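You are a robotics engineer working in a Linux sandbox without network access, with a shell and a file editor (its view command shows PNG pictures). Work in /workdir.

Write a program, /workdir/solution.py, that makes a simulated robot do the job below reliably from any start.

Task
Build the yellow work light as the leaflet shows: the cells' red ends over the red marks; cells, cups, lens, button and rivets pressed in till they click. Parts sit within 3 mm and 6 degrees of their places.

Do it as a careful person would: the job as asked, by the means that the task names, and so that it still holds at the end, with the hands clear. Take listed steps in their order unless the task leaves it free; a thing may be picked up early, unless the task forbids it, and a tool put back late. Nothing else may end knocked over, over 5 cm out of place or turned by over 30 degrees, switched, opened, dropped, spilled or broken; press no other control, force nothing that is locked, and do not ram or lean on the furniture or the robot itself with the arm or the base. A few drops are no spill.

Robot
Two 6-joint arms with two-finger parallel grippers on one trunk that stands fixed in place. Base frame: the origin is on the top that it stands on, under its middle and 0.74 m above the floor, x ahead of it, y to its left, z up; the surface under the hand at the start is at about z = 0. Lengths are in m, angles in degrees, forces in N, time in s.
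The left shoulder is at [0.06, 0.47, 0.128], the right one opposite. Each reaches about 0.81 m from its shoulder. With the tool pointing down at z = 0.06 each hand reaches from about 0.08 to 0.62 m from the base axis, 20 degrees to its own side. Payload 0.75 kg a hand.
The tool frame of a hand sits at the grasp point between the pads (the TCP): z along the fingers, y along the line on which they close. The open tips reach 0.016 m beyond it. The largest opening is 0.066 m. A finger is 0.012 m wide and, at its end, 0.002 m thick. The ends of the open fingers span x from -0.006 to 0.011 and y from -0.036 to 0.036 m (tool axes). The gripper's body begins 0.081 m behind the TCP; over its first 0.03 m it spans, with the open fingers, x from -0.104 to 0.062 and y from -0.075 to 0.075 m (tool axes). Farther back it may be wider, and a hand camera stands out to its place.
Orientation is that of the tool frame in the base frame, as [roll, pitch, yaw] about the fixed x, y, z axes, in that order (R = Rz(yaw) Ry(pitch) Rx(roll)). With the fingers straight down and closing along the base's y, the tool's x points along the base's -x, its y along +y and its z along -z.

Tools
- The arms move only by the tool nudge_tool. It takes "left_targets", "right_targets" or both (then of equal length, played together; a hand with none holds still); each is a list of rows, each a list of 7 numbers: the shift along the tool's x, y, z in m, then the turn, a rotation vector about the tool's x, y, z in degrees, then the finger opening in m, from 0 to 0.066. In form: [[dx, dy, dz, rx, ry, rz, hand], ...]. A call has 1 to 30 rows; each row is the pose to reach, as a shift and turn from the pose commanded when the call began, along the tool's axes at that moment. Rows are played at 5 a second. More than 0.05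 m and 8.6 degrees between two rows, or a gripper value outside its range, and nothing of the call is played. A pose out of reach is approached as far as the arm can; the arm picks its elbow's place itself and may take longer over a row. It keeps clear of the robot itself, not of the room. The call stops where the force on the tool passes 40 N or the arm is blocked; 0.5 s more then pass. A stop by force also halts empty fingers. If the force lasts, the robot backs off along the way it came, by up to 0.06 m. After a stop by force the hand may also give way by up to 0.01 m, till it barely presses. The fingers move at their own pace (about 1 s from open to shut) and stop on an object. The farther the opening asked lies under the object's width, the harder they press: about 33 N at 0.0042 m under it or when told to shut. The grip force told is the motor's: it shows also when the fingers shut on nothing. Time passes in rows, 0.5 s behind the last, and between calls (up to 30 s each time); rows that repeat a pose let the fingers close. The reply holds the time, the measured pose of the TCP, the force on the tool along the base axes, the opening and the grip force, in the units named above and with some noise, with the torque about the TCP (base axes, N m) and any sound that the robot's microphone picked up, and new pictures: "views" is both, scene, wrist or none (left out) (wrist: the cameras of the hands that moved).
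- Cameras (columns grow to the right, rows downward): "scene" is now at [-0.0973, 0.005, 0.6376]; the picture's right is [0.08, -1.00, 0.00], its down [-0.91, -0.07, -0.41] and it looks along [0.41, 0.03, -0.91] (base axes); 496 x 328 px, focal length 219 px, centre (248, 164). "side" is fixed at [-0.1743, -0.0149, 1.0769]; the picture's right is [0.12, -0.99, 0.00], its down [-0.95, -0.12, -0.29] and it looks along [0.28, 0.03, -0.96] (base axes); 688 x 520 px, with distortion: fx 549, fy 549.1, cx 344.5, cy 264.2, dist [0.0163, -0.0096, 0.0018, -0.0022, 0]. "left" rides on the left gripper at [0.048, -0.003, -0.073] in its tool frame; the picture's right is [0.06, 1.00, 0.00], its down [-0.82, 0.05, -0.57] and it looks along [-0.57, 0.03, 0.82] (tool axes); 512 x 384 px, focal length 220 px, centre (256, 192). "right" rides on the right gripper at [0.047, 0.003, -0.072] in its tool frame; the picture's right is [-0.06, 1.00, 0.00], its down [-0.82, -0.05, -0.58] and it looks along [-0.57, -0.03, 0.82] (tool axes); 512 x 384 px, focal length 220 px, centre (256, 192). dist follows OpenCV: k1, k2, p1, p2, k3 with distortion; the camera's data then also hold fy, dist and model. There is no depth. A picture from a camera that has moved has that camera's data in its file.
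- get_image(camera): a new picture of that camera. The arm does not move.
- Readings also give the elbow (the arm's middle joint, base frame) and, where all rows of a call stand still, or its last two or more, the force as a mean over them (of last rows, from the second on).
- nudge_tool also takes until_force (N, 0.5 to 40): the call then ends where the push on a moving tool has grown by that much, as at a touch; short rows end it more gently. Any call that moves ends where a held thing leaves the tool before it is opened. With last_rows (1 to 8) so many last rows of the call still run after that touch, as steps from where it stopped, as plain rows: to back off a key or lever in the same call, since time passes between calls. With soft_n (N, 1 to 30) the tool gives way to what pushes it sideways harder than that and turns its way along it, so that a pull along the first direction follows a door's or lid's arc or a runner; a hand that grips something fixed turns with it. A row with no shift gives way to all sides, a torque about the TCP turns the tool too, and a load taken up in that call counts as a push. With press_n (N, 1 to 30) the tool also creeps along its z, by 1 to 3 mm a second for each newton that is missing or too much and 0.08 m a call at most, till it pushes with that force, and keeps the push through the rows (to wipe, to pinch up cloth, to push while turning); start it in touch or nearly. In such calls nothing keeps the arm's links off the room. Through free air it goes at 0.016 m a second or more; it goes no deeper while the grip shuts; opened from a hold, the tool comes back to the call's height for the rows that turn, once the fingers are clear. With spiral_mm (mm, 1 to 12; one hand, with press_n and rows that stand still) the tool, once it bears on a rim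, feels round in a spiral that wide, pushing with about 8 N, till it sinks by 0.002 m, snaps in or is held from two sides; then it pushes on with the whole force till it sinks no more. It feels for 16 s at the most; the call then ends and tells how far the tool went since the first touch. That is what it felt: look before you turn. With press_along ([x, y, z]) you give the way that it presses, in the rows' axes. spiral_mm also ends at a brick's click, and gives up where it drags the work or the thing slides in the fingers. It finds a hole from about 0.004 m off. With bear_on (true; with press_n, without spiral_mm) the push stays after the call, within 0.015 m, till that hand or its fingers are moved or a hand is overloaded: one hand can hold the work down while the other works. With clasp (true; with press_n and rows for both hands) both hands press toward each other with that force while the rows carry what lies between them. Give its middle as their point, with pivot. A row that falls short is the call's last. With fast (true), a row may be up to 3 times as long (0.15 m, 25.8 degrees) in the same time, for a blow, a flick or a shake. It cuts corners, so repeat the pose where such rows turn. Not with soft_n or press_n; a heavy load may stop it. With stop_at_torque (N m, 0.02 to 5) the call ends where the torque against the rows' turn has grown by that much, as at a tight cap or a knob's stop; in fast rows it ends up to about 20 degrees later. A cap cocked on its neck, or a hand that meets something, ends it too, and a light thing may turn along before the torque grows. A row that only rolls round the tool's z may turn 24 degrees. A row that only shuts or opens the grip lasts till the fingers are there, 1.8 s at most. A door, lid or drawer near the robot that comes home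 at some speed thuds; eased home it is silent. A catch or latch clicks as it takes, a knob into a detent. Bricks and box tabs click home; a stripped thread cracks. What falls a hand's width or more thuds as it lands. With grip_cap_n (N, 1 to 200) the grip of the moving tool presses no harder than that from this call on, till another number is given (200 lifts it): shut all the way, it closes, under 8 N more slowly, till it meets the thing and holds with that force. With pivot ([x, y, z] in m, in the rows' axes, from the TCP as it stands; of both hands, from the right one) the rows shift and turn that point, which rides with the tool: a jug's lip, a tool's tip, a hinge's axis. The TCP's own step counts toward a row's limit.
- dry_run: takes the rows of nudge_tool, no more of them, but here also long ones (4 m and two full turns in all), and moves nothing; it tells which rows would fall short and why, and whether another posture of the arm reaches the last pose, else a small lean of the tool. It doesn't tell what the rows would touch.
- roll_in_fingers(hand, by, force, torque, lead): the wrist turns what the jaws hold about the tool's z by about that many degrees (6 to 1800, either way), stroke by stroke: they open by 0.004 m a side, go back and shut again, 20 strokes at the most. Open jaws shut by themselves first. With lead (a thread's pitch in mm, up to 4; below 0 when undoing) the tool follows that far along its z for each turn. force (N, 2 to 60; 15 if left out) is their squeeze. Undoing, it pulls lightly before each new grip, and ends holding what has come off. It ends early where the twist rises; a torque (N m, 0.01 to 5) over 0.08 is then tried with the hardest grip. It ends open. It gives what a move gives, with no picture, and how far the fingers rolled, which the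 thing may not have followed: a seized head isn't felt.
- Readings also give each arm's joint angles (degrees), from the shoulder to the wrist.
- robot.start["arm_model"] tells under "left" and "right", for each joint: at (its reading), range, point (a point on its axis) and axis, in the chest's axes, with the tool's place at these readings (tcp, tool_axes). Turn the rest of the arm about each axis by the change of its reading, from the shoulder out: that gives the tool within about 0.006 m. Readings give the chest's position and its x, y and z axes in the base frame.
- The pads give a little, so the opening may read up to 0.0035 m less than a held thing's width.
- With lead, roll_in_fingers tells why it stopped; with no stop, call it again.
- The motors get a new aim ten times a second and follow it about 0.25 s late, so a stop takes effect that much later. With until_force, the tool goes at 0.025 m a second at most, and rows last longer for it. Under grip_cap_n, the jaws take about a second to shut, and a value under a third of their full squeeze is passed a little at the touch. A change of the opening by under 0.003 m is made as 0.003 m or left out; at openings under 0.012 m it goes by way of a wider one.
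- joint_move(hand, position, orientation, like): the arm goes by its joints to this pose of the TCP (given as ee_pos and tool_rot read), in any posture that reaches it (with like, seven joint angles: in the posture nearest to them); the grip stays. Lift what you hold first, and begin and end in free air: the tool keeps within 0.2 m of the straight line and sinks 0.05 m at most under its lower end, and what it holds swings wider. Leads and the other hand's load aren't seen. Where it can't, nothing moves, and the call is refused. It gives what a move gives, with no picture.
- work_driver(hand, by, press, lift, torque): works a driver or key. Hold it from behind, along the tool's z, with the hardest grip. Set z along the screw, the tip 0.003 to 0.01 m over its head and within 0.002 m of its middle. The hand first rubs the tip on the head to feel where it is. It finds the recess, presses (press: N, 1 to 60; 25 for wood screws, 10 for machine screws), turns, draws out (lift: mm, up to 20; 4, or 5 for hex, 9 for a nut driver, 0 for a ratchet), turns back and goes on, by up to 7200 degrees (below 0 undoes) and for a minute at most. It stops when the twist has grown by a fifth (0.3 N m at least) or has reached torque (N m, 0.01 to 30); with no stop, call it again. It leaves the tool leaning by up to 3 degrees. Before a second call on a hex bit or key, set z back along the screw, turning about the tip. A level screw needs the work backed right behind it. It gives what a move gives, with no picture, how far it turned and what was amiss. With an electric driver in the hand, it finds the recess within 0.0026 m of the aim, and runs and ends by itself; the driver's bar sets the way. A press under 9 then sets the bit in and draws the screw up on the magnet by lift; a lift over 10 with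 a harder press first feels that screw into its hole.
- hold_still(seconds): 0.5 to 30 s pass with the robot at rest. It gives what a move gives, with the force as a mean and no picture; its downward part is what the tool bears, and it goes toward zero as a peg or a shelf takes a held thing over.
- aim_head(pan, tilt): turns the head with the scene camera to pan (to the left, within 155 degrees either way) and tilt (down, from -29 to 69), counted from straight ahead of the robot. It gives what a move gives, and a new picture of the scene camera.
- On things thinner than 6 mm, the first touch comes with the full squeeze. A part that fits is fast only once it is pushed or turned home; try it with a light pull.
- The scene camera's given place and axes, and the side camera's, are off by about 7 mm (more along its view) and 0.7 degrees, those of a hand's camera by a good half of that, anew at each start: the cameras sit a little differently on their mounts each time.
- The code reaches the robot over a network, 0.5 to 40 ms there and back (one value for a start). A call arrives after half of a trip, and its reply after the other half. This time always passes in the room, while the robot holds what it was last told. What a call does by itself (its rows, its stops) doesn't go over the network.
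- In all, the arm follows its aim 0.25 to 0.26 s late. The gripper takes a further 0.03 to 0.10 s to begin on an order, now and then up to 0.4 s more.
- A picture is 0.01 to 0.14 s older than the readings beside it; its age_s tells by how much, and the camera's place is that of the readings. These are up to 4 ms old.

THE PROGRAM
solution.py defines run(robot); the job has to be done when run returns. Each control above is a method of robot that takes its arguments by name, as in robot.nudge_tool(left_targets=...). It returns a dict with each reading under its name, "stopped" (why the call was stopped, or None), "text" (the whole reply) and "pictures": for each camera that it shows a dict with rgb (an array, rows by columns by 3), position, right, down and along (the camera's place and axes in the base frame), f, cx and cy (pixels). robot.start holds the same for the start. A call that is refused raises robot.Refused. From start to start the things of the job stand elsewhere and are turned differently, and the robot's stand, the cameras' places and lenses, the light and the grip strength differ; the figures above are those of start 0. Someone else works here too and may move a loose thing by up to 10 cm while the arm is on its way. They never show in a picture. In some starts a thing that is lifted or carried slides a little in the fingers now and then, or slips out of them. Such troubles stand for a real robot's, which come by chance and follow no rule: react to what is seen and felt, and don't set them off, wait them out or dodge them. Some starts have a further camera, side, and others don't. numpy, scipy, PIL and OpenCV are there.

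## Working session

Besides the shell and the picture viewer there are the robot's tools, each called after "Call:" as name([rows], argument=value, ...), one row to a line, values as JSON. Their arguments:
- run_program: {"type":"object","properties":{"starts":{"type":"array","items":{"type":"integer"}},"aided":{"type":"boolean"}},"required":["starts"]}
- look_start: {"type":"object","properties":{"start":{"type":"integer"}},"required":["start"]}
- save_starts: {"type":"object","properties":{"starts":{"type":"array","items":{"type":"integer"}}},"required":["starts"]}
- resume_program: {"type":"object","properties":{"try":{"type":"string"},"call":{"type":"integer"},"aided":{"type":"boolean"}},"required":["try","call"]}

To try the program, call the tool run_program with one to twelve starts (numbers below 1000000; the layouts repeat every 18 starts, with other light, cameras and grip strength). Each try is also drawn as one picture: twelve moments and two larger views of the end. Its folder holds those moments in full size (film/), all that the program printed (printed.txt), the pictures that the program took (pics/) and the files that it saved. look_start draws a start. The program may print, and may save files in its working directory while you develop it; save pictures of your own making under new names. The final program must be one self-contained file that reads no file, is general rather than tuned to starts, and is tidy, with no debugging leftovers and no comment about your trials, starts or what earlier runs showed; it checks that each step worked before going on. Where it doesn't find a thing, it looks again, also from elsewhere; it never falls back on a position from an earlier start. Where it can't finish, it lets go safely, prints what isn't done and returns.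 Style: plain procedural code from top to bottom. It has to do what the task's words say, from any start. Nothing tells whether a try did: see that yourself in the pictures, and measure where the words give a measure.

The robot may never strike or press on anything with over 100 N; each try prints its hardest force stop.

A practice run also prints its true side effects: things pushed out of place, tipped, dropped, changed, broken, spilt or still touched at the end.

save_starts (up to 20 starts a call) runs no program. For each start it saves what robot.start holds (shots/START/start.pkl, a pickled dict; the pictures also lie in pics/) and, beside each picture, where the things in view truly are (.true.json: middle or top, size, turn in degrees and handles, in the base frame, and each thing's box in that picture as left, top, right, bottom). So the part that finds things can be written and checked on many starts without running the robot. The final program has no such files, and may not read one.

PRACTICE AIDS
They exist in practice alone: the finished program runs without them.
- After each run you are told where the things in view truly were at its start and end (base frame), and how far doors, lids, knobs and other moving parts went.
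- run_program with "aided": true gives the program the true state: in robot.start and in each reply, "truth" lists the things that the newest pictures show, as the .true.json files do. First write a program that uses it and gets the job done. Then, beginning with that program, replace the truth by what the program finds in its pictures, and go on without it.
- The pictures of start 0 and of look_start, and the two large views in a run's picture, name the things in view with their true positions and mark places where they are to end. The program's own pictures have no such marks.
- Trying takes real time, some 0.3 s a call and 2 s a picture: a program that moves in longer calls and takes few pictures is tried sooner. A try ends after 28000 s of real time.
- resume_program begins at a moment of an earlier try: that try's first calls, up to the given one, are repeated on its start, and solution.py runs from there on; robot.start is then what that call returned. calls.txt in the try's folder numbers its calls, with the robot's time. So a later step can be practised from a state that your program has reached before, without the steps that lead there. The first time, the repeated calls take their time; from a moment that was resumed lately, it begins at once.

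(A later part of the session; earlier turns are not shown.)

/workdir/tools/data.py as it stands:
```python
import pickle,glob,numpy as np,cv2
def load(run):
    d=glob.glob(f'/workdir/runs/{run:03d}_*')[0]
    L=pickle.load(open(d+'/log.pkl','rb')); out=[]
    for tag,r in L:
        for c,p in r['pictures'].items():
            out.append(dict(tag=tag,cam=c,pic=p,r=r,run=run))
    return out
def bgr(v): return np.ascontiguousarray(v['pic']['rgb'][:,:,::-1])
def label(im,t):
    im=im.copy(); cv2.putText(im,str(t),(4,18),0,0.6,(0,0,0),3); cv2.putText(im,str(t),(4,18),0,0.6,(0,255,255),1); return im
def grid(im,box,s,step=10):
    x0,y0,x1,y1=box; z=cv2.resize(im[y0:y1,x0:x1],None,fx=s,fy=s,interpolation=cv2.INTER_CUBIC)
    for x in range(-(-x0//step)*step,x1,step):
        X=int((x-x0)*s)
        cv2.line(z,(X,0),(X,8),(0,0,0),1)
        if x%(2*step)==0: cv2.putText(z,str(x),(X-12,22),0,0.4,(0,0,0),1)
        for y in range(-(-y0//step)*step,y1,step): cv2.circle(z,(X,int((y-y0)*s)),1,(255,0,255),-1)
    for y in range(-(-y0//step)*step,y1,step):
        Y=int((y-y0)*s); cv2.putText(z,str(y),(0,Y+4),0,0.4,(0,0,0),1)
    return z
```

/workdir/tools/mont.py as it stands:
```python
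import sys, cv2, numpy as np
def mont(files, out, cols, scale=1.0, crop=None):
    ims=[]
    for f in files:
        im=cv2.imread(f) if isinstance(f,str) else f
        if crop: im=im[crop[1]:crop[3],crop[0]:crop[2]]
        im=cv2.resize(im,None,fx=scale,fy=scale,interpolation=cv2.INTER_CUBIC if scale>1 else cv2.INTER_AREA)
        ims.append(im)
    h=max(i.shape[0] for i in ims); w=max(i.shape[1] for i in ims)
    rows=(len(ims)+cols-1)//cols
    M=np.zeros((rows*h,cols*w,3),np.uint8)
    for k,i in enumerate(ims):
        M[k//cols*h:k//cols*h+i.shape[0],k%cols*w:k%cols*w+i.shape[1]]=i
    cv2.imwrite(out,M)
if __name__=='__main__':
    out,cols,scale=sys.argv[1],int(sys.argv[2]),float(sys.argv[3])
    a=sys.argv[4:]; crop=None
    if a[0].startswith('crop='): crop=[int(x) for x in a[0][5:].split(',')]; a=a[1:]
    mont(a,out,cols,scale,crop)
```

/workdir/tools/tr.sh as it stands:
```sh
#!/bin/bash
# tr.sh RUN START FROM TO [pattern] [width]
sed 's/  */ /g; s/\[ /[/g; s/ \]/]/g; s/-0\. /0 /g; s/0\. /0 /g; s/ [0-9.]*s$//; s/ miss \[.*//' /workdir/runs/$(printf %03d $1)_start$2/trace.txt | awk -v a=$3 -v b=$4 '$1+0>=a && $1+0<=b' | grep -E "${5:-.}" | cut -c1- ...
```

```bash
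cd /workdir && tools/tr.sh 18 48 25 350 . 230
```

```text
 25 59 site [238. -36. 15.] [(-26, 'strip', False)]
 28 67 fit strip r28 s0.98 n288 step [2.5 4.2 -1.1 0 -0.1 2.] at [331.6 -19.5 -1.1 86.]
 28 67 inspect strip True
 28 67 site [238. -36. 15.] [(-27, 'strip', True)]
 30 70 fit strip r28 s0.98 n287 step [0 -0.1 0.1 0 0 0.] at [331.8 -19.4 -1. 86.]
 30 70 inspect strip True
 30 70 plan strip cost 2.4 left open 59 tool [331.5 -23. 16.9 180 0 86.] -> [128.2 157. 18. 180 0 60.]
 33 78 fit strip r9 s0.92 n219 step [0.2 -0.2 -0.1 0 0 -0.1] at [332. -19.2 -1.1 85.9]
 33 78 align 0 from [-0.3 1.2 -3.4 0.3 0 0.1] to [-0.3 1.2 -3.4 0.3 0 0.1] trim [-2 -8 -28 -8 16 0]
 36 83 sink 0.6,-0.1,11.1/4 0.1,0.7,2.9/4 0.1,0.8,-0.6/3
 37 84 grip 47.3 32.6
 39 86 hold True step [0 0 -0.2 -0.1 0 -0.1] open 47.3
 40 88 TEXT stopped in row 5 (left hand): the held thing left the tool; the commanded pose is now the measured one
 40 88 TROUBLE Trying again: stopped in row 5 (left hand): the held thing left the tool; the commanded pose is now the measured one
 43 92 site [238. -36. 15.] [(-26, 'strip', False)]
 45 94 reset left [-1 -65 -25 -5 -35 4]
 47 98 fit strip r28 s0.98 n289 step [-2.2 -2. -0.9 0 0 -2.8] at [331.4 -20.7 -0.9 83.]
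 47 98 inspect strip True
 47 98 site [238. -36. 15.] [(-27, 'strip', True)]
 49 102 fit strip r28 s0.98 n289 step [0.1 0 0.2 0 0 0.] at [331.4 -20.6 -0.7 83.]
 49 102 inspect strip True
 49 102 plan strip cost 3.0 left open 59 tool [331.8 -17.1 17.3 -180 0 -97.] -> [133. 158.2 18. 180 0 150.]
 54 116 fit strip r9 s0.92 n213 step [0.1 0.1 -0.2 0 -0.1 -0.1] at [331.3 -20.5 -1. 82.9]
 54 116 align 0 from [0.4 0.6 -2.6 0 0 -0.] to [0.4 0.6 -2.6 0 0 -0.] trim [0 -6 -24 -12 28 -8]
 57 120 sink -0.2,1.2,9.5/4 0.2,0.5,3.5/4 0.3,0.4,-0.6/3
 58 121 grip 47.3 32.5
 60 123 hold True step [-0.3 0.2 0 0.2 -0.1 -0.1] open 47.3
 63 130 hold True step [0 0 3.6 0 -0.1 -0.] open 47.3
 67 136 sink 0.3,0.7,5.9/4 0.5,-0.3,1.5/6 0.5,-0.3,1.2/13
 71 141 fit strip r12 s0.95 n232 step [0.2 -0.2 -0.7 0 -0.1 -0.] at [130.6 159.4 -0.7 -29.6]
 71 141 site [238. -36. 15.] []
 71 141 plan back cost 2.7 left open 66 tool [349.7 191.5 20 180 0 83.3] -> [241.4 -35.1 20 -180 0 -165.]
 74 149 fit back r9 s0.92 n258 step [-0.2 -0.3 0.2 -0.1 0 -0.] at [349.9 195.2 0.2 -96.8]
 74 149 align 0 from [0.8 -0.7 -0.6 -0.1 -0.3 -0.1] to [0.8 -0.7 -0.6 -0.1 -0.3 -0.1] trim [3 0 -4 -7 22 -6]
 83 161 sink 0.3,0.3,43.2/5 0.0,0.8,37.1/4 -0.4,1.2,31.2/5 -0.0,0.8,25.0/5 0.2,1.0,18.9/5 -0.4,1.4,13.1/4 0.1,1.1,7.0/4 0.4,0.7,1.2/5 0.1,1.1,-0.8/5
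 84 162 grip 55.6 32.5
 86 164 hold True step [-0.1 0 0.2 -0.1 0 0.2] open 55.6
 89 172 hold True step [0 -0.1 0 -0.2 0 -0.] open 55.6
 93 178 sink -0.6,0.8,2.8/4 -0.7,0.5,1.7/7 -0.7,0.4,1.7/7
 97 183 fit back r12 s0.92 n255 step [0.2 -0.1 0 0 0 0.1] at [237.5 -35.6 0 15.4]
101 193 solve right 1 misfit 0.45 off [0.9 -0.8 1.2 1.1 -2.5 2.8] mount [0.3 -0.6 -0.1 -0.3 -0.2 -0.1] back [237.5 -35.6 15.4]
104 201 solve right 2 misfit 0.78 off [1.1 -0.8 1.1 0.8 -2.5 3.2] mount [0.5 -0.6 -0.1 -0.3 -0.3 -0.2] back [237.7 -35.1 15.4]
106 205 solve right 3 misfit 1.46 off [1.1 -0.3 0.3 0.8 -2.2 2.8] mount [0.2 -0.2 -0.1 0 -0.1 -0.1] back [238.4 -33.3 15.7]
108 209 solve right 4 misfit 1.53 off [1.2 -0.1 0.1 0.6 -2.2 2.8] mount [0.4 0.2 -0.2 0.1 -0.2 -0.1] back [238.7 -32.2 15.9]
110 214 solve right 5 misfit 1.52 off [1.2 -0.1 0.1 0.6 -2.2 2.8] mount [0.2 0.2 -0.2 0.1 -0.1 -0.1] back [238.8 -32. 16.]
112 219 solve right 6 misfit 1.50 off [1.2 -0.1 0 0.6 -2.3 2.6] mount [0 -0.1 -0.2 0 -0.1 -0.] back [238.9 -31.8 16.2]
114 224 solve right 7 misfit 1.44 off [1.2 -0.1 0.1 0.6 -2.3 2.5] mount [0.1 -0.1 -0.1 0 -0.1 -0.] back [239. -31.9 16.3]
114 224 STEP 0 cell
117 232 fit cell r28 s0.85 n70 step [0 12.3 -1.6 4.6 0 -0.] at [226.8 544.6 0 157.4]
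117 232 inspect cell True
117 232 plan cell cost 3.0 left open 29 tool [230 543.2 19. 180 0 157.4] -> [179. -49.4 23. 180 0 16.3]
120 240 fit cell r9 s0.75 n66 step [0.1 0.1 -0.1 -0.4 0 0.] at [226.8 544.5 -0.1 157.8]
120 240 align 0 from [0.4 0.6 0.6 0 -0.1 -0.5] to [0.4 0.6 0.6 0 -0.1 -0.5] trim [-6 -1 10 0 -5 -22]
125 247 sink 0.0,0.5,19.8/5 0.3,-0.2,13.9/5 0.8,0.2,8.6/5 0.1,-0.0,2.5/6 1.0,0.3,-0.4/6
126 248 grip 17.0 32.5
128 250 hold True step [0.1 0.1 0.6 0 1.3 -0.] open 17.0
131 257 fit back r10 s0.93 n98 step [-2.4 -3.5 -0.3 0 -0.1 -0.9] at [237.7 -35.9 -0.3 15.4]
131 257 sight [-15. 0.] doubt 0.38 foreseen 0.40
134 263 hold True step [0.4 0.1 -0.4 0 0.7 -0.] open 17.0
134 263 track [-0.3 0.2 -0.3 0 -0.1 0.]
137 270 align 3 from [0.5 1.1 -3.8 0.5 -0.7 0.1] to [-0.1 -0.5 -1. 0 0.1 -0.1] trim [-3 -23 -24 -6 20 -8]
143 278 sink 0.1,0.2,15.2/4 -0.0,0.2,9.5/4 0.0,-0.6,8.5/8 0.0,-0.5,7.4/11 0.1,-0.8,4.3/8 0.1,-0.8,3.9/8
144 279 TEXT heard: snap
145 280 press 0.0,0.4,-0.7/11 0.0,0.5,-0.6/-1
149 284 track [0.2 -0.2 0.3 0 0 -0.]
149 284 DONE cell by hand [-0.1 -0.1 1.] back [0.241, -0.036, 0.022] 15.0 | cell[-59.2 -0.7 14.] y0 t6
149 284 STEP 1 cell
151 290 fit cell r28 s0.83 n69 step [-0.2 2.2 -10.1 -2.4 0 -0.] at [470.9 284.3 0.2 56.4]
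151 290 fit rivet r28 s0.80 n22 step [-0.1 2.5 14.3 14.3 0 -0.] at [493.8 160.1 0 14.3]
151 290 inspect cell True
151 290 plan cell cost 3.7 left open 29 tool [472.8 287.2 19.2 -180 0 -123.6] -> [254.4 -31.3 22.8 -180 0.2 -164.7]
155 300 fit cell r9 s0.79 n67 step [0 -0.1 -0.3 -0.2 0 0.] at [470.8 284. 0.2 56.6]
155 300 align 0 from [0.3 0.5 -0.8 0.1 -0.1 -0.5] to [0.3 0.5 -0.8 0.1 -0.1 -0.5] trim [1 -4 -2 -8 10 -15]
160 306 sink -0.1,0.1,17.2/4 0.4,-0.1,11.1/5 -0.6,0.5,3.9/3 0.4,-0.1,1.1/5 0.3,-0.2,-0.0/5
161 308 grip 17.0 32.4
163 309 hold True step [4.1 0 3.3 0 2.5 0.2] open 17.0
165 314 fit back r10 s0.87 n136 step [0.1 0.3 -0.1 0 0.1 0.1] at [237.7 -35.7 -0.3 15.4]
165 314 sight [12. 0.] doubt 0.36 foreseen 0.33
168 320 hold True step [-0.2 0 0 0 -0.6 0.1] open 17.0
168 320 track [-0.1 0.1 -0.2 0 0 0.]
171 327 align 3 from [0 -1.3 -0.6 0.2 -0.7 -0.2] to [0 0.1 0.4 0.1 0.1 0.2] trim [0 -31 15 0 -3 0]
174 331 sink -0.2,0.7,18.4/7 -0.5,0.4,14.9/8 -0.5,0.3,14.8/14
177 334 fit back r10 s0.85 n131 step [0 0.1 0.4 0 0 -0.] at [237.5 -35.5 -0.1 15.4]
177 334 sight [13. -1.] doubt 0.35 foreseen 0.35
180 340 hold True step [-5. 0 0.5 0 0 0.3] open 17.0
180 340 track [0 0.1 -0.3 0 0 0.]
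182 345 align 2 from [4.4 0.8 -2.1 0.2 -0.1 -0.5] to [-0.4 0 -1.3 -0.1 0.2 -0.1] trim [-5 -27 -10 20 20 -31]
185 349 sink -0.1,0.3,14.8/5 0.5,-0.1,13.4/12 0.6,-0.3,13.2/15
186 365 TEXT the left tool went since the first touch: [0.0002, -0.0006, -0.0011]
186 365 feel moved [0.4 -1. -1.1 -0.6 -0.4 0.7] F [0 0.9 9.4]
189 368 reset left [1 -33 -12 -1 5 3]
191 371 fit back r10 s0.90 n138 step [-3.2 3.4 0.2 0 0 -1.] at [233.4 -33.1 -0.2 14.4]
191 371 sight [14. 2.] doubt 0.36 foreseen 0.36
194 376 hold True step [-1. 0 2.8 0 1.2 -0.3] open 17.0
194 376 track [0.2 0.2 -0.3 0 -0.1 -0.]
197 384 align 3 from [1.2 0.7 -5.1 0 1.4 0.5] to [0.8 -1.1 1.3 -0.2 -0.1 0.3] trim [-8 -14 -19 18 16 1]
200 388 sink -0.7,1.1,14.7/3 0.0,-0.3,10.6/6 0.2,-0.4,10.0/14
205 393 press -0.0,-0.0,-0.1/10 -0.0,-0.1,-0.2/18 -0.0,-0.1,-0.3/23 -0.3,-0.0,-1.8/27 -0.3,0.1,-1.6/-4
209 397 track [-0.2 0 0.3 0 0 0.]
209 397 tamp back [0.237, -0.033, 0.022] 15.0 | cell[-58.9 0.3 14.] y-1 t6; cell[13.3 -0.5 19.] y0 t15
211 401 fit back r10 s0.88 n126 step [0 0.3 -0.1 0.1 -0.1 0.1] at [233.3 -32.7 -0.3 14.5]
212 404 align 0 from [0 1.1 -2.9 0.2 0.2 0.] to [0 1.1 -2.9 0.2 0.2 0.] trim [-6 -11 -18 8 11 -7]
214 406 sink 0.4,-0.5,15.6/6 0.8,-2.2,14.8/10
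219 412 TEXT stopped in row 3 (left hand): the force on the tool passed its limit at 43 N (the readings are from after the stop); the commanded pose is now the measured one
220 413 press 0.0,-0.2,-0.4/15 -0.0,-0.2,-0.5/19 -0.0,-0.2,-0.5/24 -0.2,-0.3,-0.8/28 -1.3,-2.3,-0.8/2 -1.5,-0.9,0.5/-5
222 416 STEP 1 cell
224 417 reset left [-2 -29 -2 8 -11 -2]
227 427 fit cell r28 s0.77 n58 step [-0.6 3.7 0.2 -2.2 -1.2 -0.] at [246.5 -25.8 10.5 16.5]
227 427 fit rivet r28 s0.93 n25 step [0 22.7 16.7 82.3 0 0.] at [236. 60.2 0 82.3]
227 427 inspect cell True
227 427 plan cell cost 4.1 right open 29 tool [249.5 -25. 29.5 179.7 1.4 -163.5] -> [250.2 -28.3 22.7 179.9 0.1 -165.5]
230 436 fit cell r9 s0.72 n59 step [-0.3 0.7 0.5 0.4 -1.2 0.] at [247. -24.9 10.8 16.1]
231 438 align 1 from [-2.5 -1.3 -4.1 -0.9 1.3 0.2] to [0.5 0.9 1. 0.1 0 -0.1] trim [-18 -33 20 8 -19 -35]
236 445 sink -0.1,0.1,21.2/5 0.1,-0.2,15.2/4 0.1,-0.1,10.2/5 -0.0,0.2,3.9/6 0.1,0.3,-0.1/5
237 446 grip 17.0 32.8
239 448 hold True step [-1.8 -0.1 1.2 0 0.1 0.1] open 17.0
241 450 fit back r10 s0.80 n125 step [1. 0.6 0.3 -0.1 0.2 0.6] at [234.1 -31.8 -0.1 15.1]
241 450 sight [15. 0.] doubt 0.44 foreseen 0.37
244 456 hold True step [-0.1 0.1 0.3 0 -0.6 0.2] open 17.0
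244 456 track [-0.1 0.3 0 0 0 -0.]
246 460 align 2 from [-1.2 -0.4 -2.2 -0.2 -0.6 -0.3] to [-0.5 0.3 -1.9 -0.2 0 0.1] trim [-21 -33 -3 29 -2 -48]
250 465 sink -0.5,0.3,13.6/4 -0.4,0.7,9.6/5 -0.3,0.8,8.3/12 -0.3,0.9,8.2/14
255 471 press 0.0,-0.0,-0.0/13 -0.1,-0.3,-1.0/14 -0.1,-0.3,-1.0/22 -0.1,-0.4,-1.1/25 -0.4,-0.6,-1.2/-4
258 475 fit back r10 s0.81 n121 step [-2. -1.7 0.1 0 -0.1 -0.2] at [232.5 -33.6 0 14.8]
258 475 sight [15. 0.] doubt 0.42 foreseen 0.36
261 480 hold True step [0.5 0 -0.8 0 -1. -0.1] open 17.0
261 480 track [0.2 0.4 -0.1 0 0 -0.]
262 483 align 1 from [-1.1 -0.7 -1.2 -0.2 -0.9 -0.1] to [-0.2 0.2 0.2 0.2 0 -0.] trim [-10 -17 6 7 -6 -36]
266 488 sink -0.5,-0.6,15.6/4 -0.1,-0.5,9.5/4 -0.2,0.4,8.0/12 -0.2,0.6,7.7/18
271 493 press 0.1,-0.0,0.1/12 0.1,-0.1,0.1/22 0.1,-0.1,0.1/26 0.1,-0.3,-0.3/29 -0.1,-0.1,-0.5/-1
275 499 track [-0.4 0.1 0.2 0 0.1 0.]
275 499 tamp back [0.234, -0.037, 0.022] 14.0 | cell[-58.7 0.2 14.] y0 t6; cell[14.6 0.5 19.] y0 t14
277 503 fit back r10 s0.86 n119 step [0 0.3 0 0 -0.2 -0.1] at [232.1 -32.9 0.1 14.8]
279 507 align 1 from [-1.3 0.2 -1. 0.1 0 0.1] to [-0.1 -0.1 -0.7 -0.3 -0.1 -0.2] trim [-18 -11 -6 17 5 -33]
281 510 sink -0.1,-0.0,16.4/7 -0.4,2.3,15.9/12
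286 516 TEXT stopped in row 3 (right hand): the force on the tool passed its limit at 43 N (the readings are from after the stop); the commanded pose is now the measured one
287 516 press 0.0,-0.0,-0.2/15 0.0,-0.1,-0.1/18 0.0,-0.1,-0.2/30 0.1,-0.1,-0.1/32 -1.9,1.1,-0.4/-1 -1.2,0.5,-0.3/-6
289 520 STEP 1 cell
291 522 reset right [4 -23 -2 -4 -16 5]
293 525 fit cell r28 s0.80 n55 step [-0.2 -0.9 -2. -1.2 -1.1 -0.] at [244.2 -30.2 9.4 15.8]
293 525 inspect cell True
293 525 plan cell cost 4.1 left open 29 tool [240.2 -31.4 28.3 -179.7 -2. 15.8] -> [242.1 -30.3 23.2 180 -0.2 14.8]
298 541 fit cell r9 s0.82 n52 step [0.7 -3.3 -2.6 1.8 -5.4 0.] at [243.4 -33.8 8.7 13.9]
299 543 align 1 from [0.5 5.4 -2.1 -1.5 5.3 1.8] to [-0.9 1. -2.8 0.1 0 0.1] trim [0 15 -103 8 76 13]
303 548 sink -0.5,-0.1,18.0/5 0.2,-0.6,12.3/5 -0.1,-0.9,6.8/5 -0.2,0.0,0.0/3
304 550 grip 17.0 33.2
306 551 hold True step [0.1 0 -0.1 0 0.3 0.1] open 17.0
308 554 fit back r10 s0.87 n141 step [-2.2 -1.2 -0.4 0.1 0.1 -0.1] at [230.2 -34.7 -0.3 14.7]
308 554 sight [-16. -2.] doubt 0.34 foreseen 0.32
311 560 hold True step [-0.2 0 1.7 0 3.6 -0.] open 17.0
311 560 track [0.2 0.1 -0.2 0 0 0.]
315 569 align 4 from [-0.5 1.5 -4.1 1. -3.5 0.1] to [0.2 0.5 -1.3 0.2 0.1 0.4] trim [0 -16 -65 3 38 -3]
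319 574 sink 0.4,-0.5,15.7/3 0.3,-1.6,11.0/7 0.1,-1.9,9.3/9 0.1,-1.9,9.1/12
324 580 press -0.1,0.1,-0.6/10 -1.7,0.8,-3.8/16 -1.7,0.8,-4.1/21 -1.7,0.8,-4.3/25 -1.6,0.8,-4.1/3
327 584 fit back r10 s0.16 n25 step [-10.4 -3.2 0.7 -0.1 0.1 0.3] at [221.2 -40.2 0.1 15.]
327 584 fit back r28 s0.25 n39 step [-10.5 13.6 0.7 0 0.3 0.7] at [216.8 -24. 0.2 15.4]
329 587 fit back r10 s0.12 n30 step [-2.2 -3.9 0.5 -0.1 0.1 0.4] at [229.3 -38.8 0 15.2]
329 587 fit back r28 s0.13 n29 step [-6. -9.1 0.6 -0.1 0.1 -2.4] at [226.9 -44.8 0 12.3]
331 590 fit back r10 s0.09 n15 step [3. -0.7 0.6 -0.1 0.1 -1.3] at [233.4 -34.5 0 13.4]
331 590 fit back r28 s0.17 n24 step [20.2 -28.4 0.6 0 0.1 -2.2] at [257.1 -56.9 0.1 12.5]
331 590 TROUBLE Trying again: the light is not where it was
333 592 reset left [1 -51 -70 -4 21 3]
335 598 hold True step [-3.7 0 -0.9 0 1.6 -0.1] open 17.0
337 602 sink 3.0,-1.0,18.5/18
341 606 fit cell r12 s0.49 n41 step [0.1 6.3 -9.4 -0.3 -0.1 -0.] at [463.4 278.7 -0.1 56.4]
344 616 fit back r28 s0.01 n3 step [13.6 -8.5 0.5 -0.1 0.1 -3.4] at [245.7 -39.3 0 11.3]
346 619 fit back r50 s0.01 n3 step [43.4 20.7 0.5 -0.1 0.1 -8.9] at [267. -3.5 0 5.8]
346 619 fit cup r28 s0.87 n24 step [1.9 4.8 0 0 0 0.] at [174.1 40.3 0 -0.]
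348 623 fit back r110 s0.02 n5 step [90.3 63.2 0.4 -0.1 0.1 -26.2] at [301.6 49.5 0.1 -11.5]
348 623 TROUBLE Trying again: the light is not in sight
350 629 fit back r28 s0.01 n3 step [6.3 -9.5 0.6 -0.1 0.1 -3.8] at [238.9 -42.2 0 11.]
```

View /workdir/runs/018_start48/film.png

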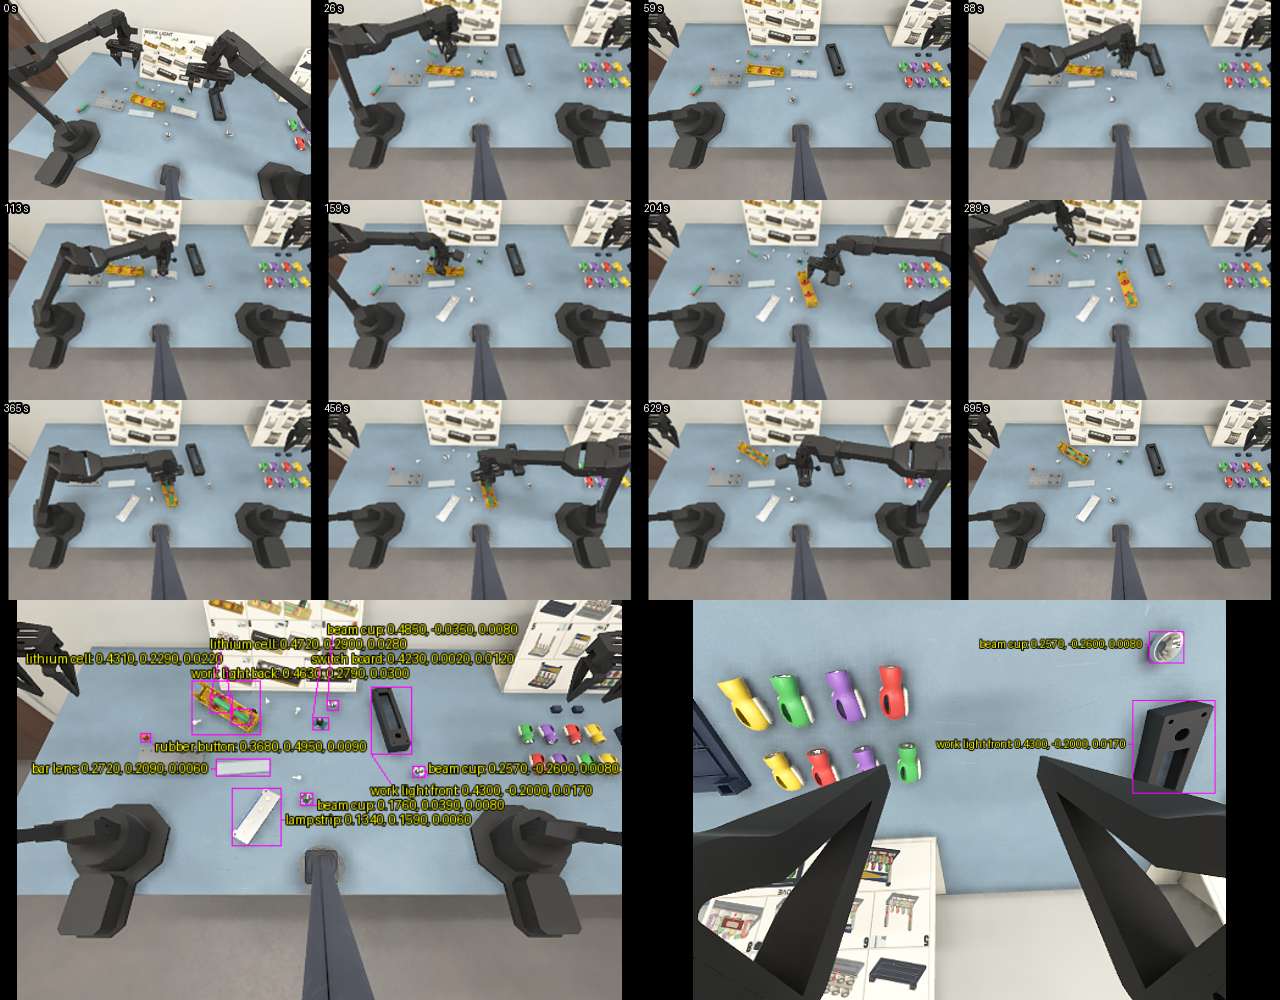

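```bash
cd /workdir && cat tools/snap.py tools/zoom.py | head -70; H=384 python3 tools/snap.py 18 48 1.3 209 227 293 298 327 335
```

```text
import sys,glob,pickle,os,time
sys.path.insert(0,'/workdir/tools')
exec(''.join(open(f).read() for f in sorted(glob.glob('/workdir/src/[0-9]*.py'))))
from mont import mont
from data import label
np.set_printoptions(precision=2,suppress=True,linewidth=200)
_C={}
def rundir(run,start=None): return glob.glob(f'/workdir/runs/{run:03d}_start{"*" if start is None else start}')[0]
def snaps(d):
    if d not in _C: _C[d]=pickle.load(open(d+'/snaps.pkl','rb'))
    return _C[d]
def snap(d,call):
    S=snaps(d); k=[i for i,s in enumerate(S) if s[0]>=call][0]; n,h,st,pic,tr=S[k]; job=pickle.loads(st); arm=job['arms'][h]
    F=sorted(f for f in glob.glob(f'{d}/pics/*.png') if f.endswith(('left.png','right.png')) and not os.path.basename(f).startswith('000'))
    pic=dict(pic,rgb=cv2.imread(F[k])[:,:,::-1]); view=make_view(pic,tool(arm)@arm['mount']); hide_fingers(view,arm['mount'],arm['opening']); view['picture']=pic; view['call']=n; view['truth']=tr
    return job,arm,view
def overlay(view,items,s=2,box=None,txt=''):
    """items: (solid,pose,others,colour)"""
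    im=cv2.resize(np.ascontiguousarray(view['picture']['rgb'][:,:,::-1]),None,fx=s,fy=s,interpolation=cv2.INTER_CUBIC)
    for solid,pose,others,col in items:
        L=outline(view,solid,pose,others)
        for p in project(view,apply(inv(view['pose'])@pose,L['edges'][:,:3])): cv2.circle(im,tuple(int(v) for v in (p+.5)*s*16-8),16,col,-1,cv2.LINE_AA,4)
    if box is not None: im=im[int(box[1]*s):int(box[3]*s),int(box[0]*s):int(box[2]*s)]
    return label(im,f"{view['call']} {txt}")
def show(job,arm,view,s=2,box=None,txt=''):
    return overlay(view,[(shape_of(t),t['pose'],neighbours(job,t),(0,0,255) if t is arm['held'] else (0,255,0) if t['sure'] else (255,0,255)) for t in job['things'] if np.linalg.norm(t['pose'][:3,3]-view['pose'][:3,3])<330],s,box,txt)
if __name__=='__main__':
    d=rundir(int(sys.argv[1]),int(sys.argv[2])); s=float(sys.argv[3]); ims=[]
    for c in sys.argv[4:]:
        job,arm,view=snap(d,int(c)); ims.append(show(job,arm,view,s,(0,0,512,int(os.environ.get('H',300)))))
    mont(ims,'/workdir/v/a.png',max(1,int(1600/512/s)))
import sys; A=sys.argv[1:]; sys.argv=['x']
exec(open('/workdir/tools/snap.py').read().split("if __name__")[0])
ims=[]
for a in A:
    run,st,c,x,y,w=map(int,a.split(','))
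    job,arm,view=snap(rundir(run,st),c); print(view['call'],arm['opening'],arm['grip'])
    im=np.ascontiguousarray(view['picture']['rgb'][max(0,y-w):y+w,max(0,x-w):x+w,::-1]); g=float(os.environ.get('G',1)); im=np.uint8(255*(im/255.)**g)
    ims.append(label(cv2.resize(im,(500,500),interpolation=cv2.INTER_CUBIC),f'{st}:{view["call"]}'))
mont(ims,'/workdir/v/a.png',3)
```

View /workdir/v/a.png

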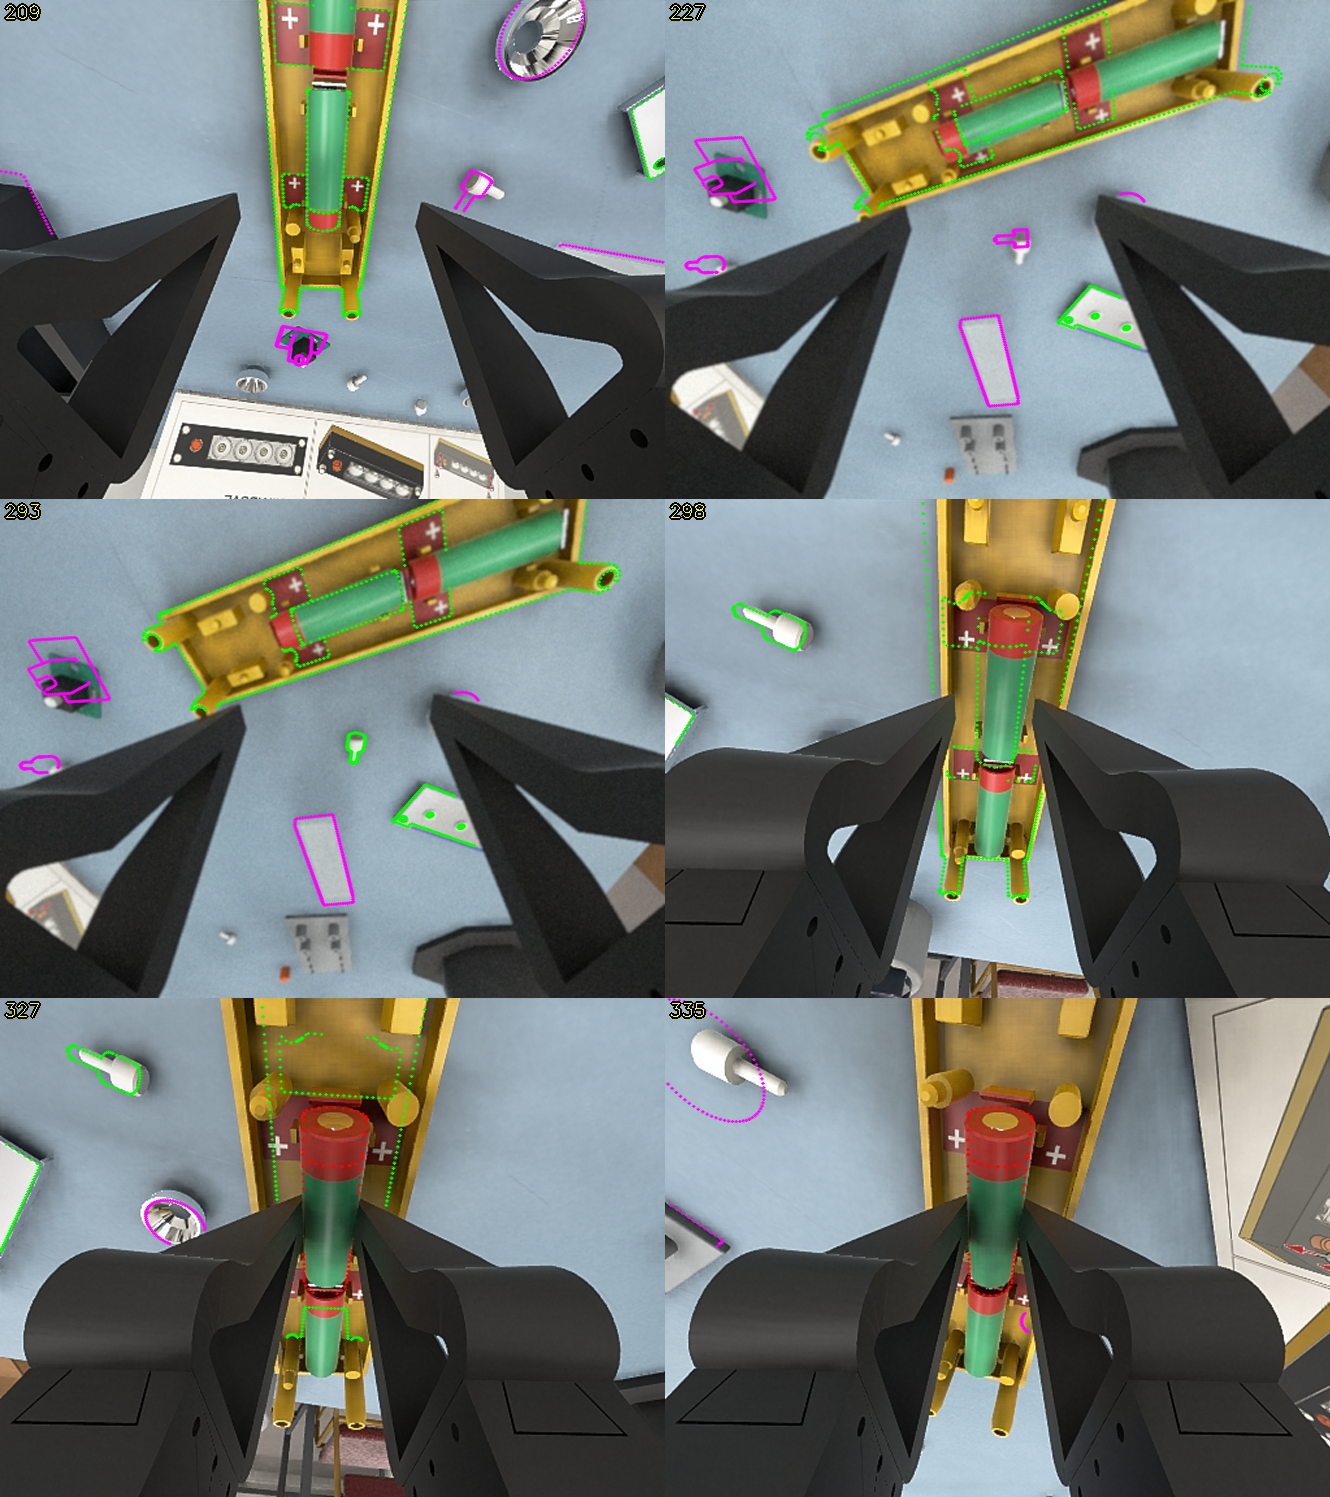

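```bash
cd /workdir && grep -h "DONE cell\|tamp back.*cell\[[^;]*$" runs/01[5678]_start*/trace.txt | sed 's/  */ /g; s/back \[.*|//' | cut -c1-150 | head -90; tools/tr.sh 18 45 95 400 "STEP|sink|press|tamp|hold|DONE|TEXT|plan" 200
```

```text
100 192 DONE cell by hand [-0.8 -2. -0. ]  cell[-58.7 -0.8 14. ] y1 t1
132 242 DONE cell by hand [ 0. 0.2 -1.7]  cell[14.6 0.5 13. ] y0 t9; cell[-58.7 0.2 14. ] y0 t1
103 197 DONE cell by hand [-0.8 0.3 -0.2]  cell[-59.2 0.6 14. ] y-1 t2
133 246 DONE cell by hand [ 0.4 -0.3 -2.2]  cell[-59.2 0.6 14. ] y-1 t2; cell[13.9 -0.2 13. ] y0 t3
102 204 DONE cell by hand [-1.7 1.7 -1.3]  cell[-58.9 -0.3 14. ] y1 t1
136 262 DONE cell by hand [ 0.8 1.7 -1.7]  cell[-58.9 -0.3 14. ] y0 t1; cell[14.3 0.7 14. ] y0 t1
120 230 DONE cell by hand [0.2 0.6 1.6]  cell[-58.7 1.4 14. ] y-1 t100
154 288 DONE cell by hand [-0.2 1.2 -1.1]  cell[-60. 0. 14.] y0 t99; cell[13.9 0.1 14. ] y0 t9
 98 197 DONE cell by hand [-0.8 -0.4 0.8]  cell[-58.9 -0.8 14. ] y0 t2
125 241 DONE cell by hand [-0.4 -0.8 0.1]  cell[13.3 -0.2 14. ] y0 t1; cell[-58.9 -0.8 14. ] y0 t2
 91 187 DONE cell by hand [-0.6 -0.1 0.2]  cell[-59. 1. 14.] y0 t2
121 240 DONE cell by hand [-1.8 -0.1 1.1]  cell[-59. 0. 14.] y0 t2; cell[14. 0. 14.] y0 t1
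122 234 DONE cell by hand [-1. -0.3 -1.3]  cell[-59.9 0.5 14. ] y0 t1
149 276 DONE cell by hand [-0.3 -0.3 -1.7]  cell[-58.9 0.8 14. ] y0 t1; cell[14.3 0.5 14. ] y0 t5
 74 155 DONE cell by hand [ 0.3 -0.2 0.5]  cell[-59.1 0.1 13. ] y0 t11
 99 196 DONE cell by hand [ 1. -0.2 -1.3]  cell[14. 0. 14.] y0 t95; cell[-59.1 0.1 13. ] y0 t11
100 202 DONE cell by hand [-1. 1.2 -0.6]  cell[-58.9 -0.8 14. ] y0 t134
128 252 DONE cell by hand [-1.3 0.2 -0.4]  cell[14.6 0.5 13. ] y1 t2; cell[-58.9 -0.8 14. ] y0 t134
102 203 DONE cell by hand [ 0.7 0. -0. ]  cell[-59.2 -0.5 13. ] y-1 t3
134 255 DONE cell by hand [ 0.2 -0.6 -1.6]  cell[-58.7 0.4 13. ] y-1 t3; cell[13.9 0.1 13. ] y-1 t6
 99 200 DONE cell by hand [-0.6 0.2 -0.3]  cell[-58.9 -0.3 14. ] y0 t1
126 246 DONE cell by hand [-0.2 0.1 1.3]  cell[-58.9 -0.3 14. ] y0 t1; cell[13.6 -0.5 14. ] y1 t3
 80 166 DONE cell by hand [-0. 0.1 -0.3]  cell[-59. 0.3 14. ] y0 t1
130 259 DONE cell by hand [ 0.2 0.3 -1.1]  cell[14.3 0.3 13. ] y0 t4; cell[-59. 0.3 14. ] y0 t1
169 331 DONE cell by hand [-0.6 -0.1 -0.4]  cell[-59.7 -0.6 14. ] y0 t1
204 389 DONE cell by hand [-0.1 -0.3 0.6]  cell[14.3 -0.2 14. ] y0 t1; cell[-58.7 -0.8 14. ] y0 t1
 69 149 DONE cell by hand [-0.1 -0.3 -0.8]  cell[-59.3 0.2 14. ] y0 t67
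116 226 tamp  cell[14.1 0.5 19. ] y0 t11; cell[-59.2 1.2 14. ] y0 t67
180 324 tamp  cell[14. -0.2 19. ] y0 t13; cell[-59.3 -0.8 14. ] y0 t66
240 416 tamp  cell[14. -0.2 19. ] y0 t14; cell[-59.2 0.2 13. ] y0 t66
304 508 tamp  cell[13. -0.1 19. ] y0 t15; cell[-59.3 -0.8 13. ] y0 t66
367 623 tamp  cell[14.1 0.5 20. ] y-1 t13; cell[-59.3 0.2 13. ] y0 t65
415 699 DONE cell by hand [-2. 0.3 1.2]  cell[14. -0.5 13. ] y0 t10; cell[-59.3 0.2 13. ] y0 t65
140 272 DONE cell by hand [0.6 0.1 1.3]  cell[-58.9 0.3 14. ] y0 t24
173 331 DONE cell by hand [-0.4 0.1 -1.2]  cell[14.6 0.2 13. ] y0 t0; cell[-58.9 0.3 14. ] y0 t24
147 283 DONE cell by hand [ 0. -0. 1.4]  cell[-58.9 -0.3 14. ] y0 t3
178 340 DONE cell by hand [-1.5 -0.5 0.5]  cell[13.6 -0.5 13. ] y0 t1; cell[-58.9 -0.3 14. ] y0 t2
149 284 DONE cell by hand [-0.1 -0.1 1. ]  cell[-59.2 -0.7 14. ] y0 t6
209 397 tamp  cell[-58.9 0.3 14. ] y-1 t6; cell[13.3 -0.5 19. ] y0 t15
275 499 tamp  cell[-58.7 0.2 14. ] y0 t6; cell[14.6 0.5 19. ] y0 t14
129 250 DONE cell by hand [-0.5 -0.2 -0.2]  cell[-59.9 -0.5 14. ] y0 t58
177 323 tamp  cell[13.6 -0.5 19. ] y0 t13; cell[-59.9 -0.5 14. ] y0 t57
 97 198 DONE cell by hand [0.1 0.6 0.5]  cell[-59.2 0.7 14. ] y-1 t6
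126 249 DONE cell by hand [-1.2 0.2 -0.2]  cell[-59.2 0.7 14. ] y-1 t6; cell[14.6 -0.2 13. ] y0 t1
143 286 DONE cell by hand [ 0.3 -0.1 -2. ]  cell[-59.5 0.2 13. ] y0 t4
172 338 DONE cell by hand [ 0.2 0.2 -1.7]  cell[14.8 0.2 14. ] y0 t3; cell[-58.2 -0.2 13. ] y0 t4
128 254 DONE cell by hand [-0.8 -0.2 -0.1]  cell[-59.2 0.7 13. ] y0 t10
159 308 DONE cell by hand [-0.9 0.2 0.2]  cell[-59.2 0.7 13. ] y0 t10; cell[14.3 0.7 14. ] y0 t4
240 458 DONE cell by hand [-0.2 0. 0. ]  cell[-59.5 0.9 14. ] y-1 t89
268 506 DONE cell by hand [-0.3 -0.2 -1.1]  cell[-58.7 0.4 14. ] y0 t89; cell[14.8 -0.4 14. ] y-1 t2
107 210 DONE cell by hand [-0.8 -0.1 0.4]  cell[-58.7 0.2 14. ] y0 t4
139 262 DONE cell by hand [-0.3 -0. -1.8]  cell[14.3 -0.5 13. ] y0 t6; cell[-58.9 -0.8 14. ] y0 t4
 95 193 DONE cell by hand [-0.5 0.1 0. ]  cell[-59. 0. 13.] y0 t0
123 241 DONE cell by hand [-0.2 -0.2 -0.5]  cell[-59. 0. 13.] y0 t0; cell[14. 1. 14.] y0 t1
 97 199 hold True step [0.3 0.1 -0.5 0 -0.3 0.1] open 16.8
107 216 sink -0.2,0.7,15.3/3 -0.0,-0.4,14.1/9 -0.1,0.1,10.9/10 -0.0,0.3,9.0/10 0.1,-0.0,8.1/11 0.1,-0.3,8.0/12
112 222 press -0.0,0.2,-0.5/9 -0.1,0.2,-0.6/18 -0.1,0.2,-0.6/21 -0.2,0.4,-0.8/27 0.0,0.5,-0.6/-2
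116 226 tamp back [0.186, -0.092, 0.022] -84.0 | cell[14.1 0.5 19.] y0 t11; cell[-59.2 1.2 14.] y0 t67
123 242 sink 0.4,0.3,15.9/6 0.5,0.8,15.5/16
128 248 TEXT stopped in row 3 (right hand): the force on the tool passed its limit at 43 N (the readings are from after the stop); the commanded pose is now the measured one
129 249 press 0.0,0.1,-0.0/15 0.0,0.1,-0.0/21 0.0,0.1,-0.0/24 0.0,-0.0,-0.0/33 -2.1,1.0,-0.0/0 -0.6,0.6,0.2/-7
131 252 STEP 1 cell
135 258 plan cell cost 3.5 right open 29 tool [188.7 -96.9 27.7 179.5 -1. -82.7] -> [189.1 -99.2 23.1 179.9 -0.2 -83.3]
144 275 sink 0.0,-0.0,19.4/5 0.0,-0.4,12.8/5 -0.3,-0.5,6.8/5 -0.2,-0.4,0.9/6 -0.2,-0.5,0.1/5
147 278 hold True step [-0.1 -0.1 0.2 0 0.8 -0.1] open 16.8
152 286 hold True step [-0.1 0 0.3 0 0.3 -0.1] open 16.8
155 290 sink 0.1,0.4,14.9/8 0.0,0.7,10.7/10 0.1,0.9,10.2/22
160 296 press 0.1,0.1,-0.0/12 0.1,0.1,-0.0/18 0.1,0.1,-0.0/23 0.2,0.1,-0.0/30 0.0,0.2,-0.1/-4
166 305 hold True step [-1.5 0 -0.6 0 0.8 -0.1] open 16.8
171 314 sink -0.4,-0.4,16.0/5 -0.2,0.1,11.4/10 -0.3,0.2,10.6/20
176 319 press 0.0,-0.0,-0.0/14 0.0,-0.0,-0.0/20 0.0,-0.0,-0.1/26 -0.1,-0.0,-0.2/29 -0.3,0.1,-0.4/-2
180 324 tamp back [0.186, -0.099, 0.022] -85.0 | cell[14. -0.2 19.] y0 t13; cell[-59.3 -0.8 14.] y0 t66
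187 335 sink 0.1,0.9,15.1/5 0.4,1.7,11.6/10 1.9,3.6,10.5/15 1.9,3.6,10.4/18
192 341 TEXT stopped in row 3 (right hand): the force on the tool passed its limit at 42 N (the readings are from after the stop); the commanded pose is now the measured one
193 342 press 0.1,0.1,0.0/16 0.1,0.1,0.0/22 0.1,0.1,0.1/26 0.2,0.1,-0.0/33 1.4,0.9,0.2/-1 0.6,0.6,0.1/-7
195 345 STEP 1 cell
199 350 plan cell cost 4.4 right open 29 tool [188.6 -111.2 32.7 179.2 1.4 94.5] -> [189.3 -113. 23.4 180 0.2 96.5]
208 372 sink -0.3,-0.3,19.0/5 -0.1,0.3,12.9/5 -0.5,0.2,7.1/5 -0.6,-0.2,0.5/6
211 374 hold True step [0.1 0.1 0.8 0 -0.6 0.1] open 17.2
216 383 hold True step [0.8 -0.1 -0.2 0 -2.5 0.] open 17.2
220 389 sink 0.2,-0.1,15.7/6 0.3,0.4,11.5/9 0.4,0.5,11.0/20
226 398 hold True step [-2.9 0 1.6 0 -0.4 0.1] open 17.2
231 406 sink -0.4,-0.1,16.6/4 -0.4,-0.3,10.6/5 0.2,-0.0,8.9/16 0.3,0.3,8.7/22
236 411 press 0.1,0.1,-0.1/15 0.1,0.1,-0.1/21 0.1,-0.0,-0.1/20 0.1,0.0,-0.3/30 0.1,0.1,-0.4/-3
240 416 tamp back [0.184, -0.106, 0.022] -85.0 | cell[14. -0.2 19.] y0 t14; cell[-59.2 0.2 13.] y0 t66
247 428 sink -0.0,0.5,16.0/6 0.9,2.0,13.6/12 1.8,3.4,12.7/15 1.8,3.4,12.5/18
252 433 TEXT stopped in row 3 (right hand): the force on the tool passed its limit at 44 N (the readings are from after the stop); the commanded pose is now the measured one
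253 434 press 0.1,0.1,-0.0/18 0.1,0.1,-0.0/23 0.2,0.1,-0.0/25 0.2,0.1,-0.0/34 1.6,0.7,0.2/-1 0.6,0.5,0.4/-7
255 437 STEP 1 cell
259 442 plan cell cost 4.5 right open 29 tool [185.7 -123.9 32.5 -179.7 -1. -82.9] -> [187.7 -124.9 23.5 180 0 -84.]
268 460 sink 0.1,-0.5,18.5/5 0.2,-0.3,12.6/4 0.2,-0.2,6.6/4 0.4,-0.3,0.9/6 0.1,-0.1,-0.3/4
271 463 hold True step [0 0 0.4 0 0.7 0.2] open 17.2
276 471 hold True step [-0.1 0 0.2 0 0 0.] open 17.2
279 476 sink -0.5,-0.0,14.7/5 0.0,0.9,11.1/8 0.2,1.1,10.4/23
284 481 press 0.0,0.1,-0.1/15 0.0,0.2,-0.1/18 0.0,0.2,-0.1/25 0.1,0.2,-0.4/30 -0.0,0.3,-0.5/-3
290 490 hold True step [-1.3 0 -0.1 0 0.6 -0.] open 17.2
295 498 sink -0.4,-0.2,15.1/5 -0.1,0.7,11.1/11 0.0,0.8,9.5/17 0.2,1.1,9.4/21
300 503 press 0.0,-0.0,-0.0/16 0.1,-0.0,-0.0/18 0.1,0.0,-0.1/24 0.1,0.0,-0.2/29 -0.1,0.1,-0.3/-1
304 508 tamp back [0.183, -0.116, 0.022] -85.0 | cell[13. -0.1 19.] y0 t15; cell[-59.3 -0.8 13.] y0 t66
310 519 sink 0.3,0.7,15.8/6 0.5,0.9,12.4/12 0.6,1.0,12.4/19
315 524 TEXT stopped in row 3 (right hand): the force on the tool passed its limit at 42 N (the readings are from after the stop); the commanded pose is now the measured one
316 525 press 0.0,0.0,0.1/13 -0.0,0.0,0.1/20 0.0,0.0,-0.0/28 0.0,0.0,0.1/31 -0.5,2.0,0.0/-2 -0.5,1.3,0.5/-6
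318 528 STEP 1 cell
322 533 plan cell cost 5.2 left open 29 tool [185.1 -126.1 34.4 -179.8 11.3 98.1] -> [186.1 -128. 24.3 -179.7 10.2 96.3]
333 556 sink 0.9,0.8,17.0/4 0.8,0.9,12.5/5 0.9,0.8,6.8/4 1.0,0.7,1.0/4 0.8,0.9,-0.3/5
336 559 hold True step [0.2 -0.2 0.8 0 -0.2 0.] open 17.2
341 568 hold True step [0.1 -0.1 0.3 0 -0.8 -0.2] open 17.2
345 576 sink 0.1,-0.1,12.3/5 0.1,-0.2,12.2/12
351 585 hold True step [-1.9 -0.1 0.1 0 -0.3 -0.] open 17.2
357 596 sink -0.2,0.3,15.7/4 -0.0,-0.8,12.3/10 -0.0,-1.0,12.0/15
358 613 TEXT the left tool went since the first touch: [-0.0001, 0.0007, -0.0024]
363 618 press 0.1,0.6,0.2/12 -0.1,0.7,0.1/16 -0.1,0.8,0.1/18 -0.2,1.0,-0.1/27 0.3,3.8,2.0/-4
367 623 tamp back [0.184, -0.114, 0.022] -84.0 | cell[14.1 0.5 20.] y-1 t13; cell[-59.3 0.2 13.] y0 t65
377 643 sink 0.3,0.4,16.0/4 0.2,0.9,11.9/9 0.6,1.5,11.2/20
382 648 TEXT stopped in row 3 (right hand): the force on the tool passed its limit at 42 N (the readings are from after the stop); the commanded pose is now the measured one
383 649 press 0.1,0.0,-0.0/15 0.1,0.0,-0.1/20 -0.1,-0.0,-0.1/23 -0.2,-0.1,-0.1/31 -1.1,1.1,-0.1/-2 0.1,-0.1,0.1/-5
385 652 STEP 1 cell
389 656 plan cell cost 5.8 right open 29 tool [188.1 -136.7 31.8 -179.4 -7. 97.8] -> [188.7 -135.8 22.9 -179.8 -9.9 96.7]
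397 672 sink 0.2,0.2,18.5/5 0.6,0.7,12.3/5 0.6,0.7,6.8/6 0.4,0.4,0.7/5
400 675 hold True step [-1.2 0.1 1.7 0 0 0.] open 17.2
```

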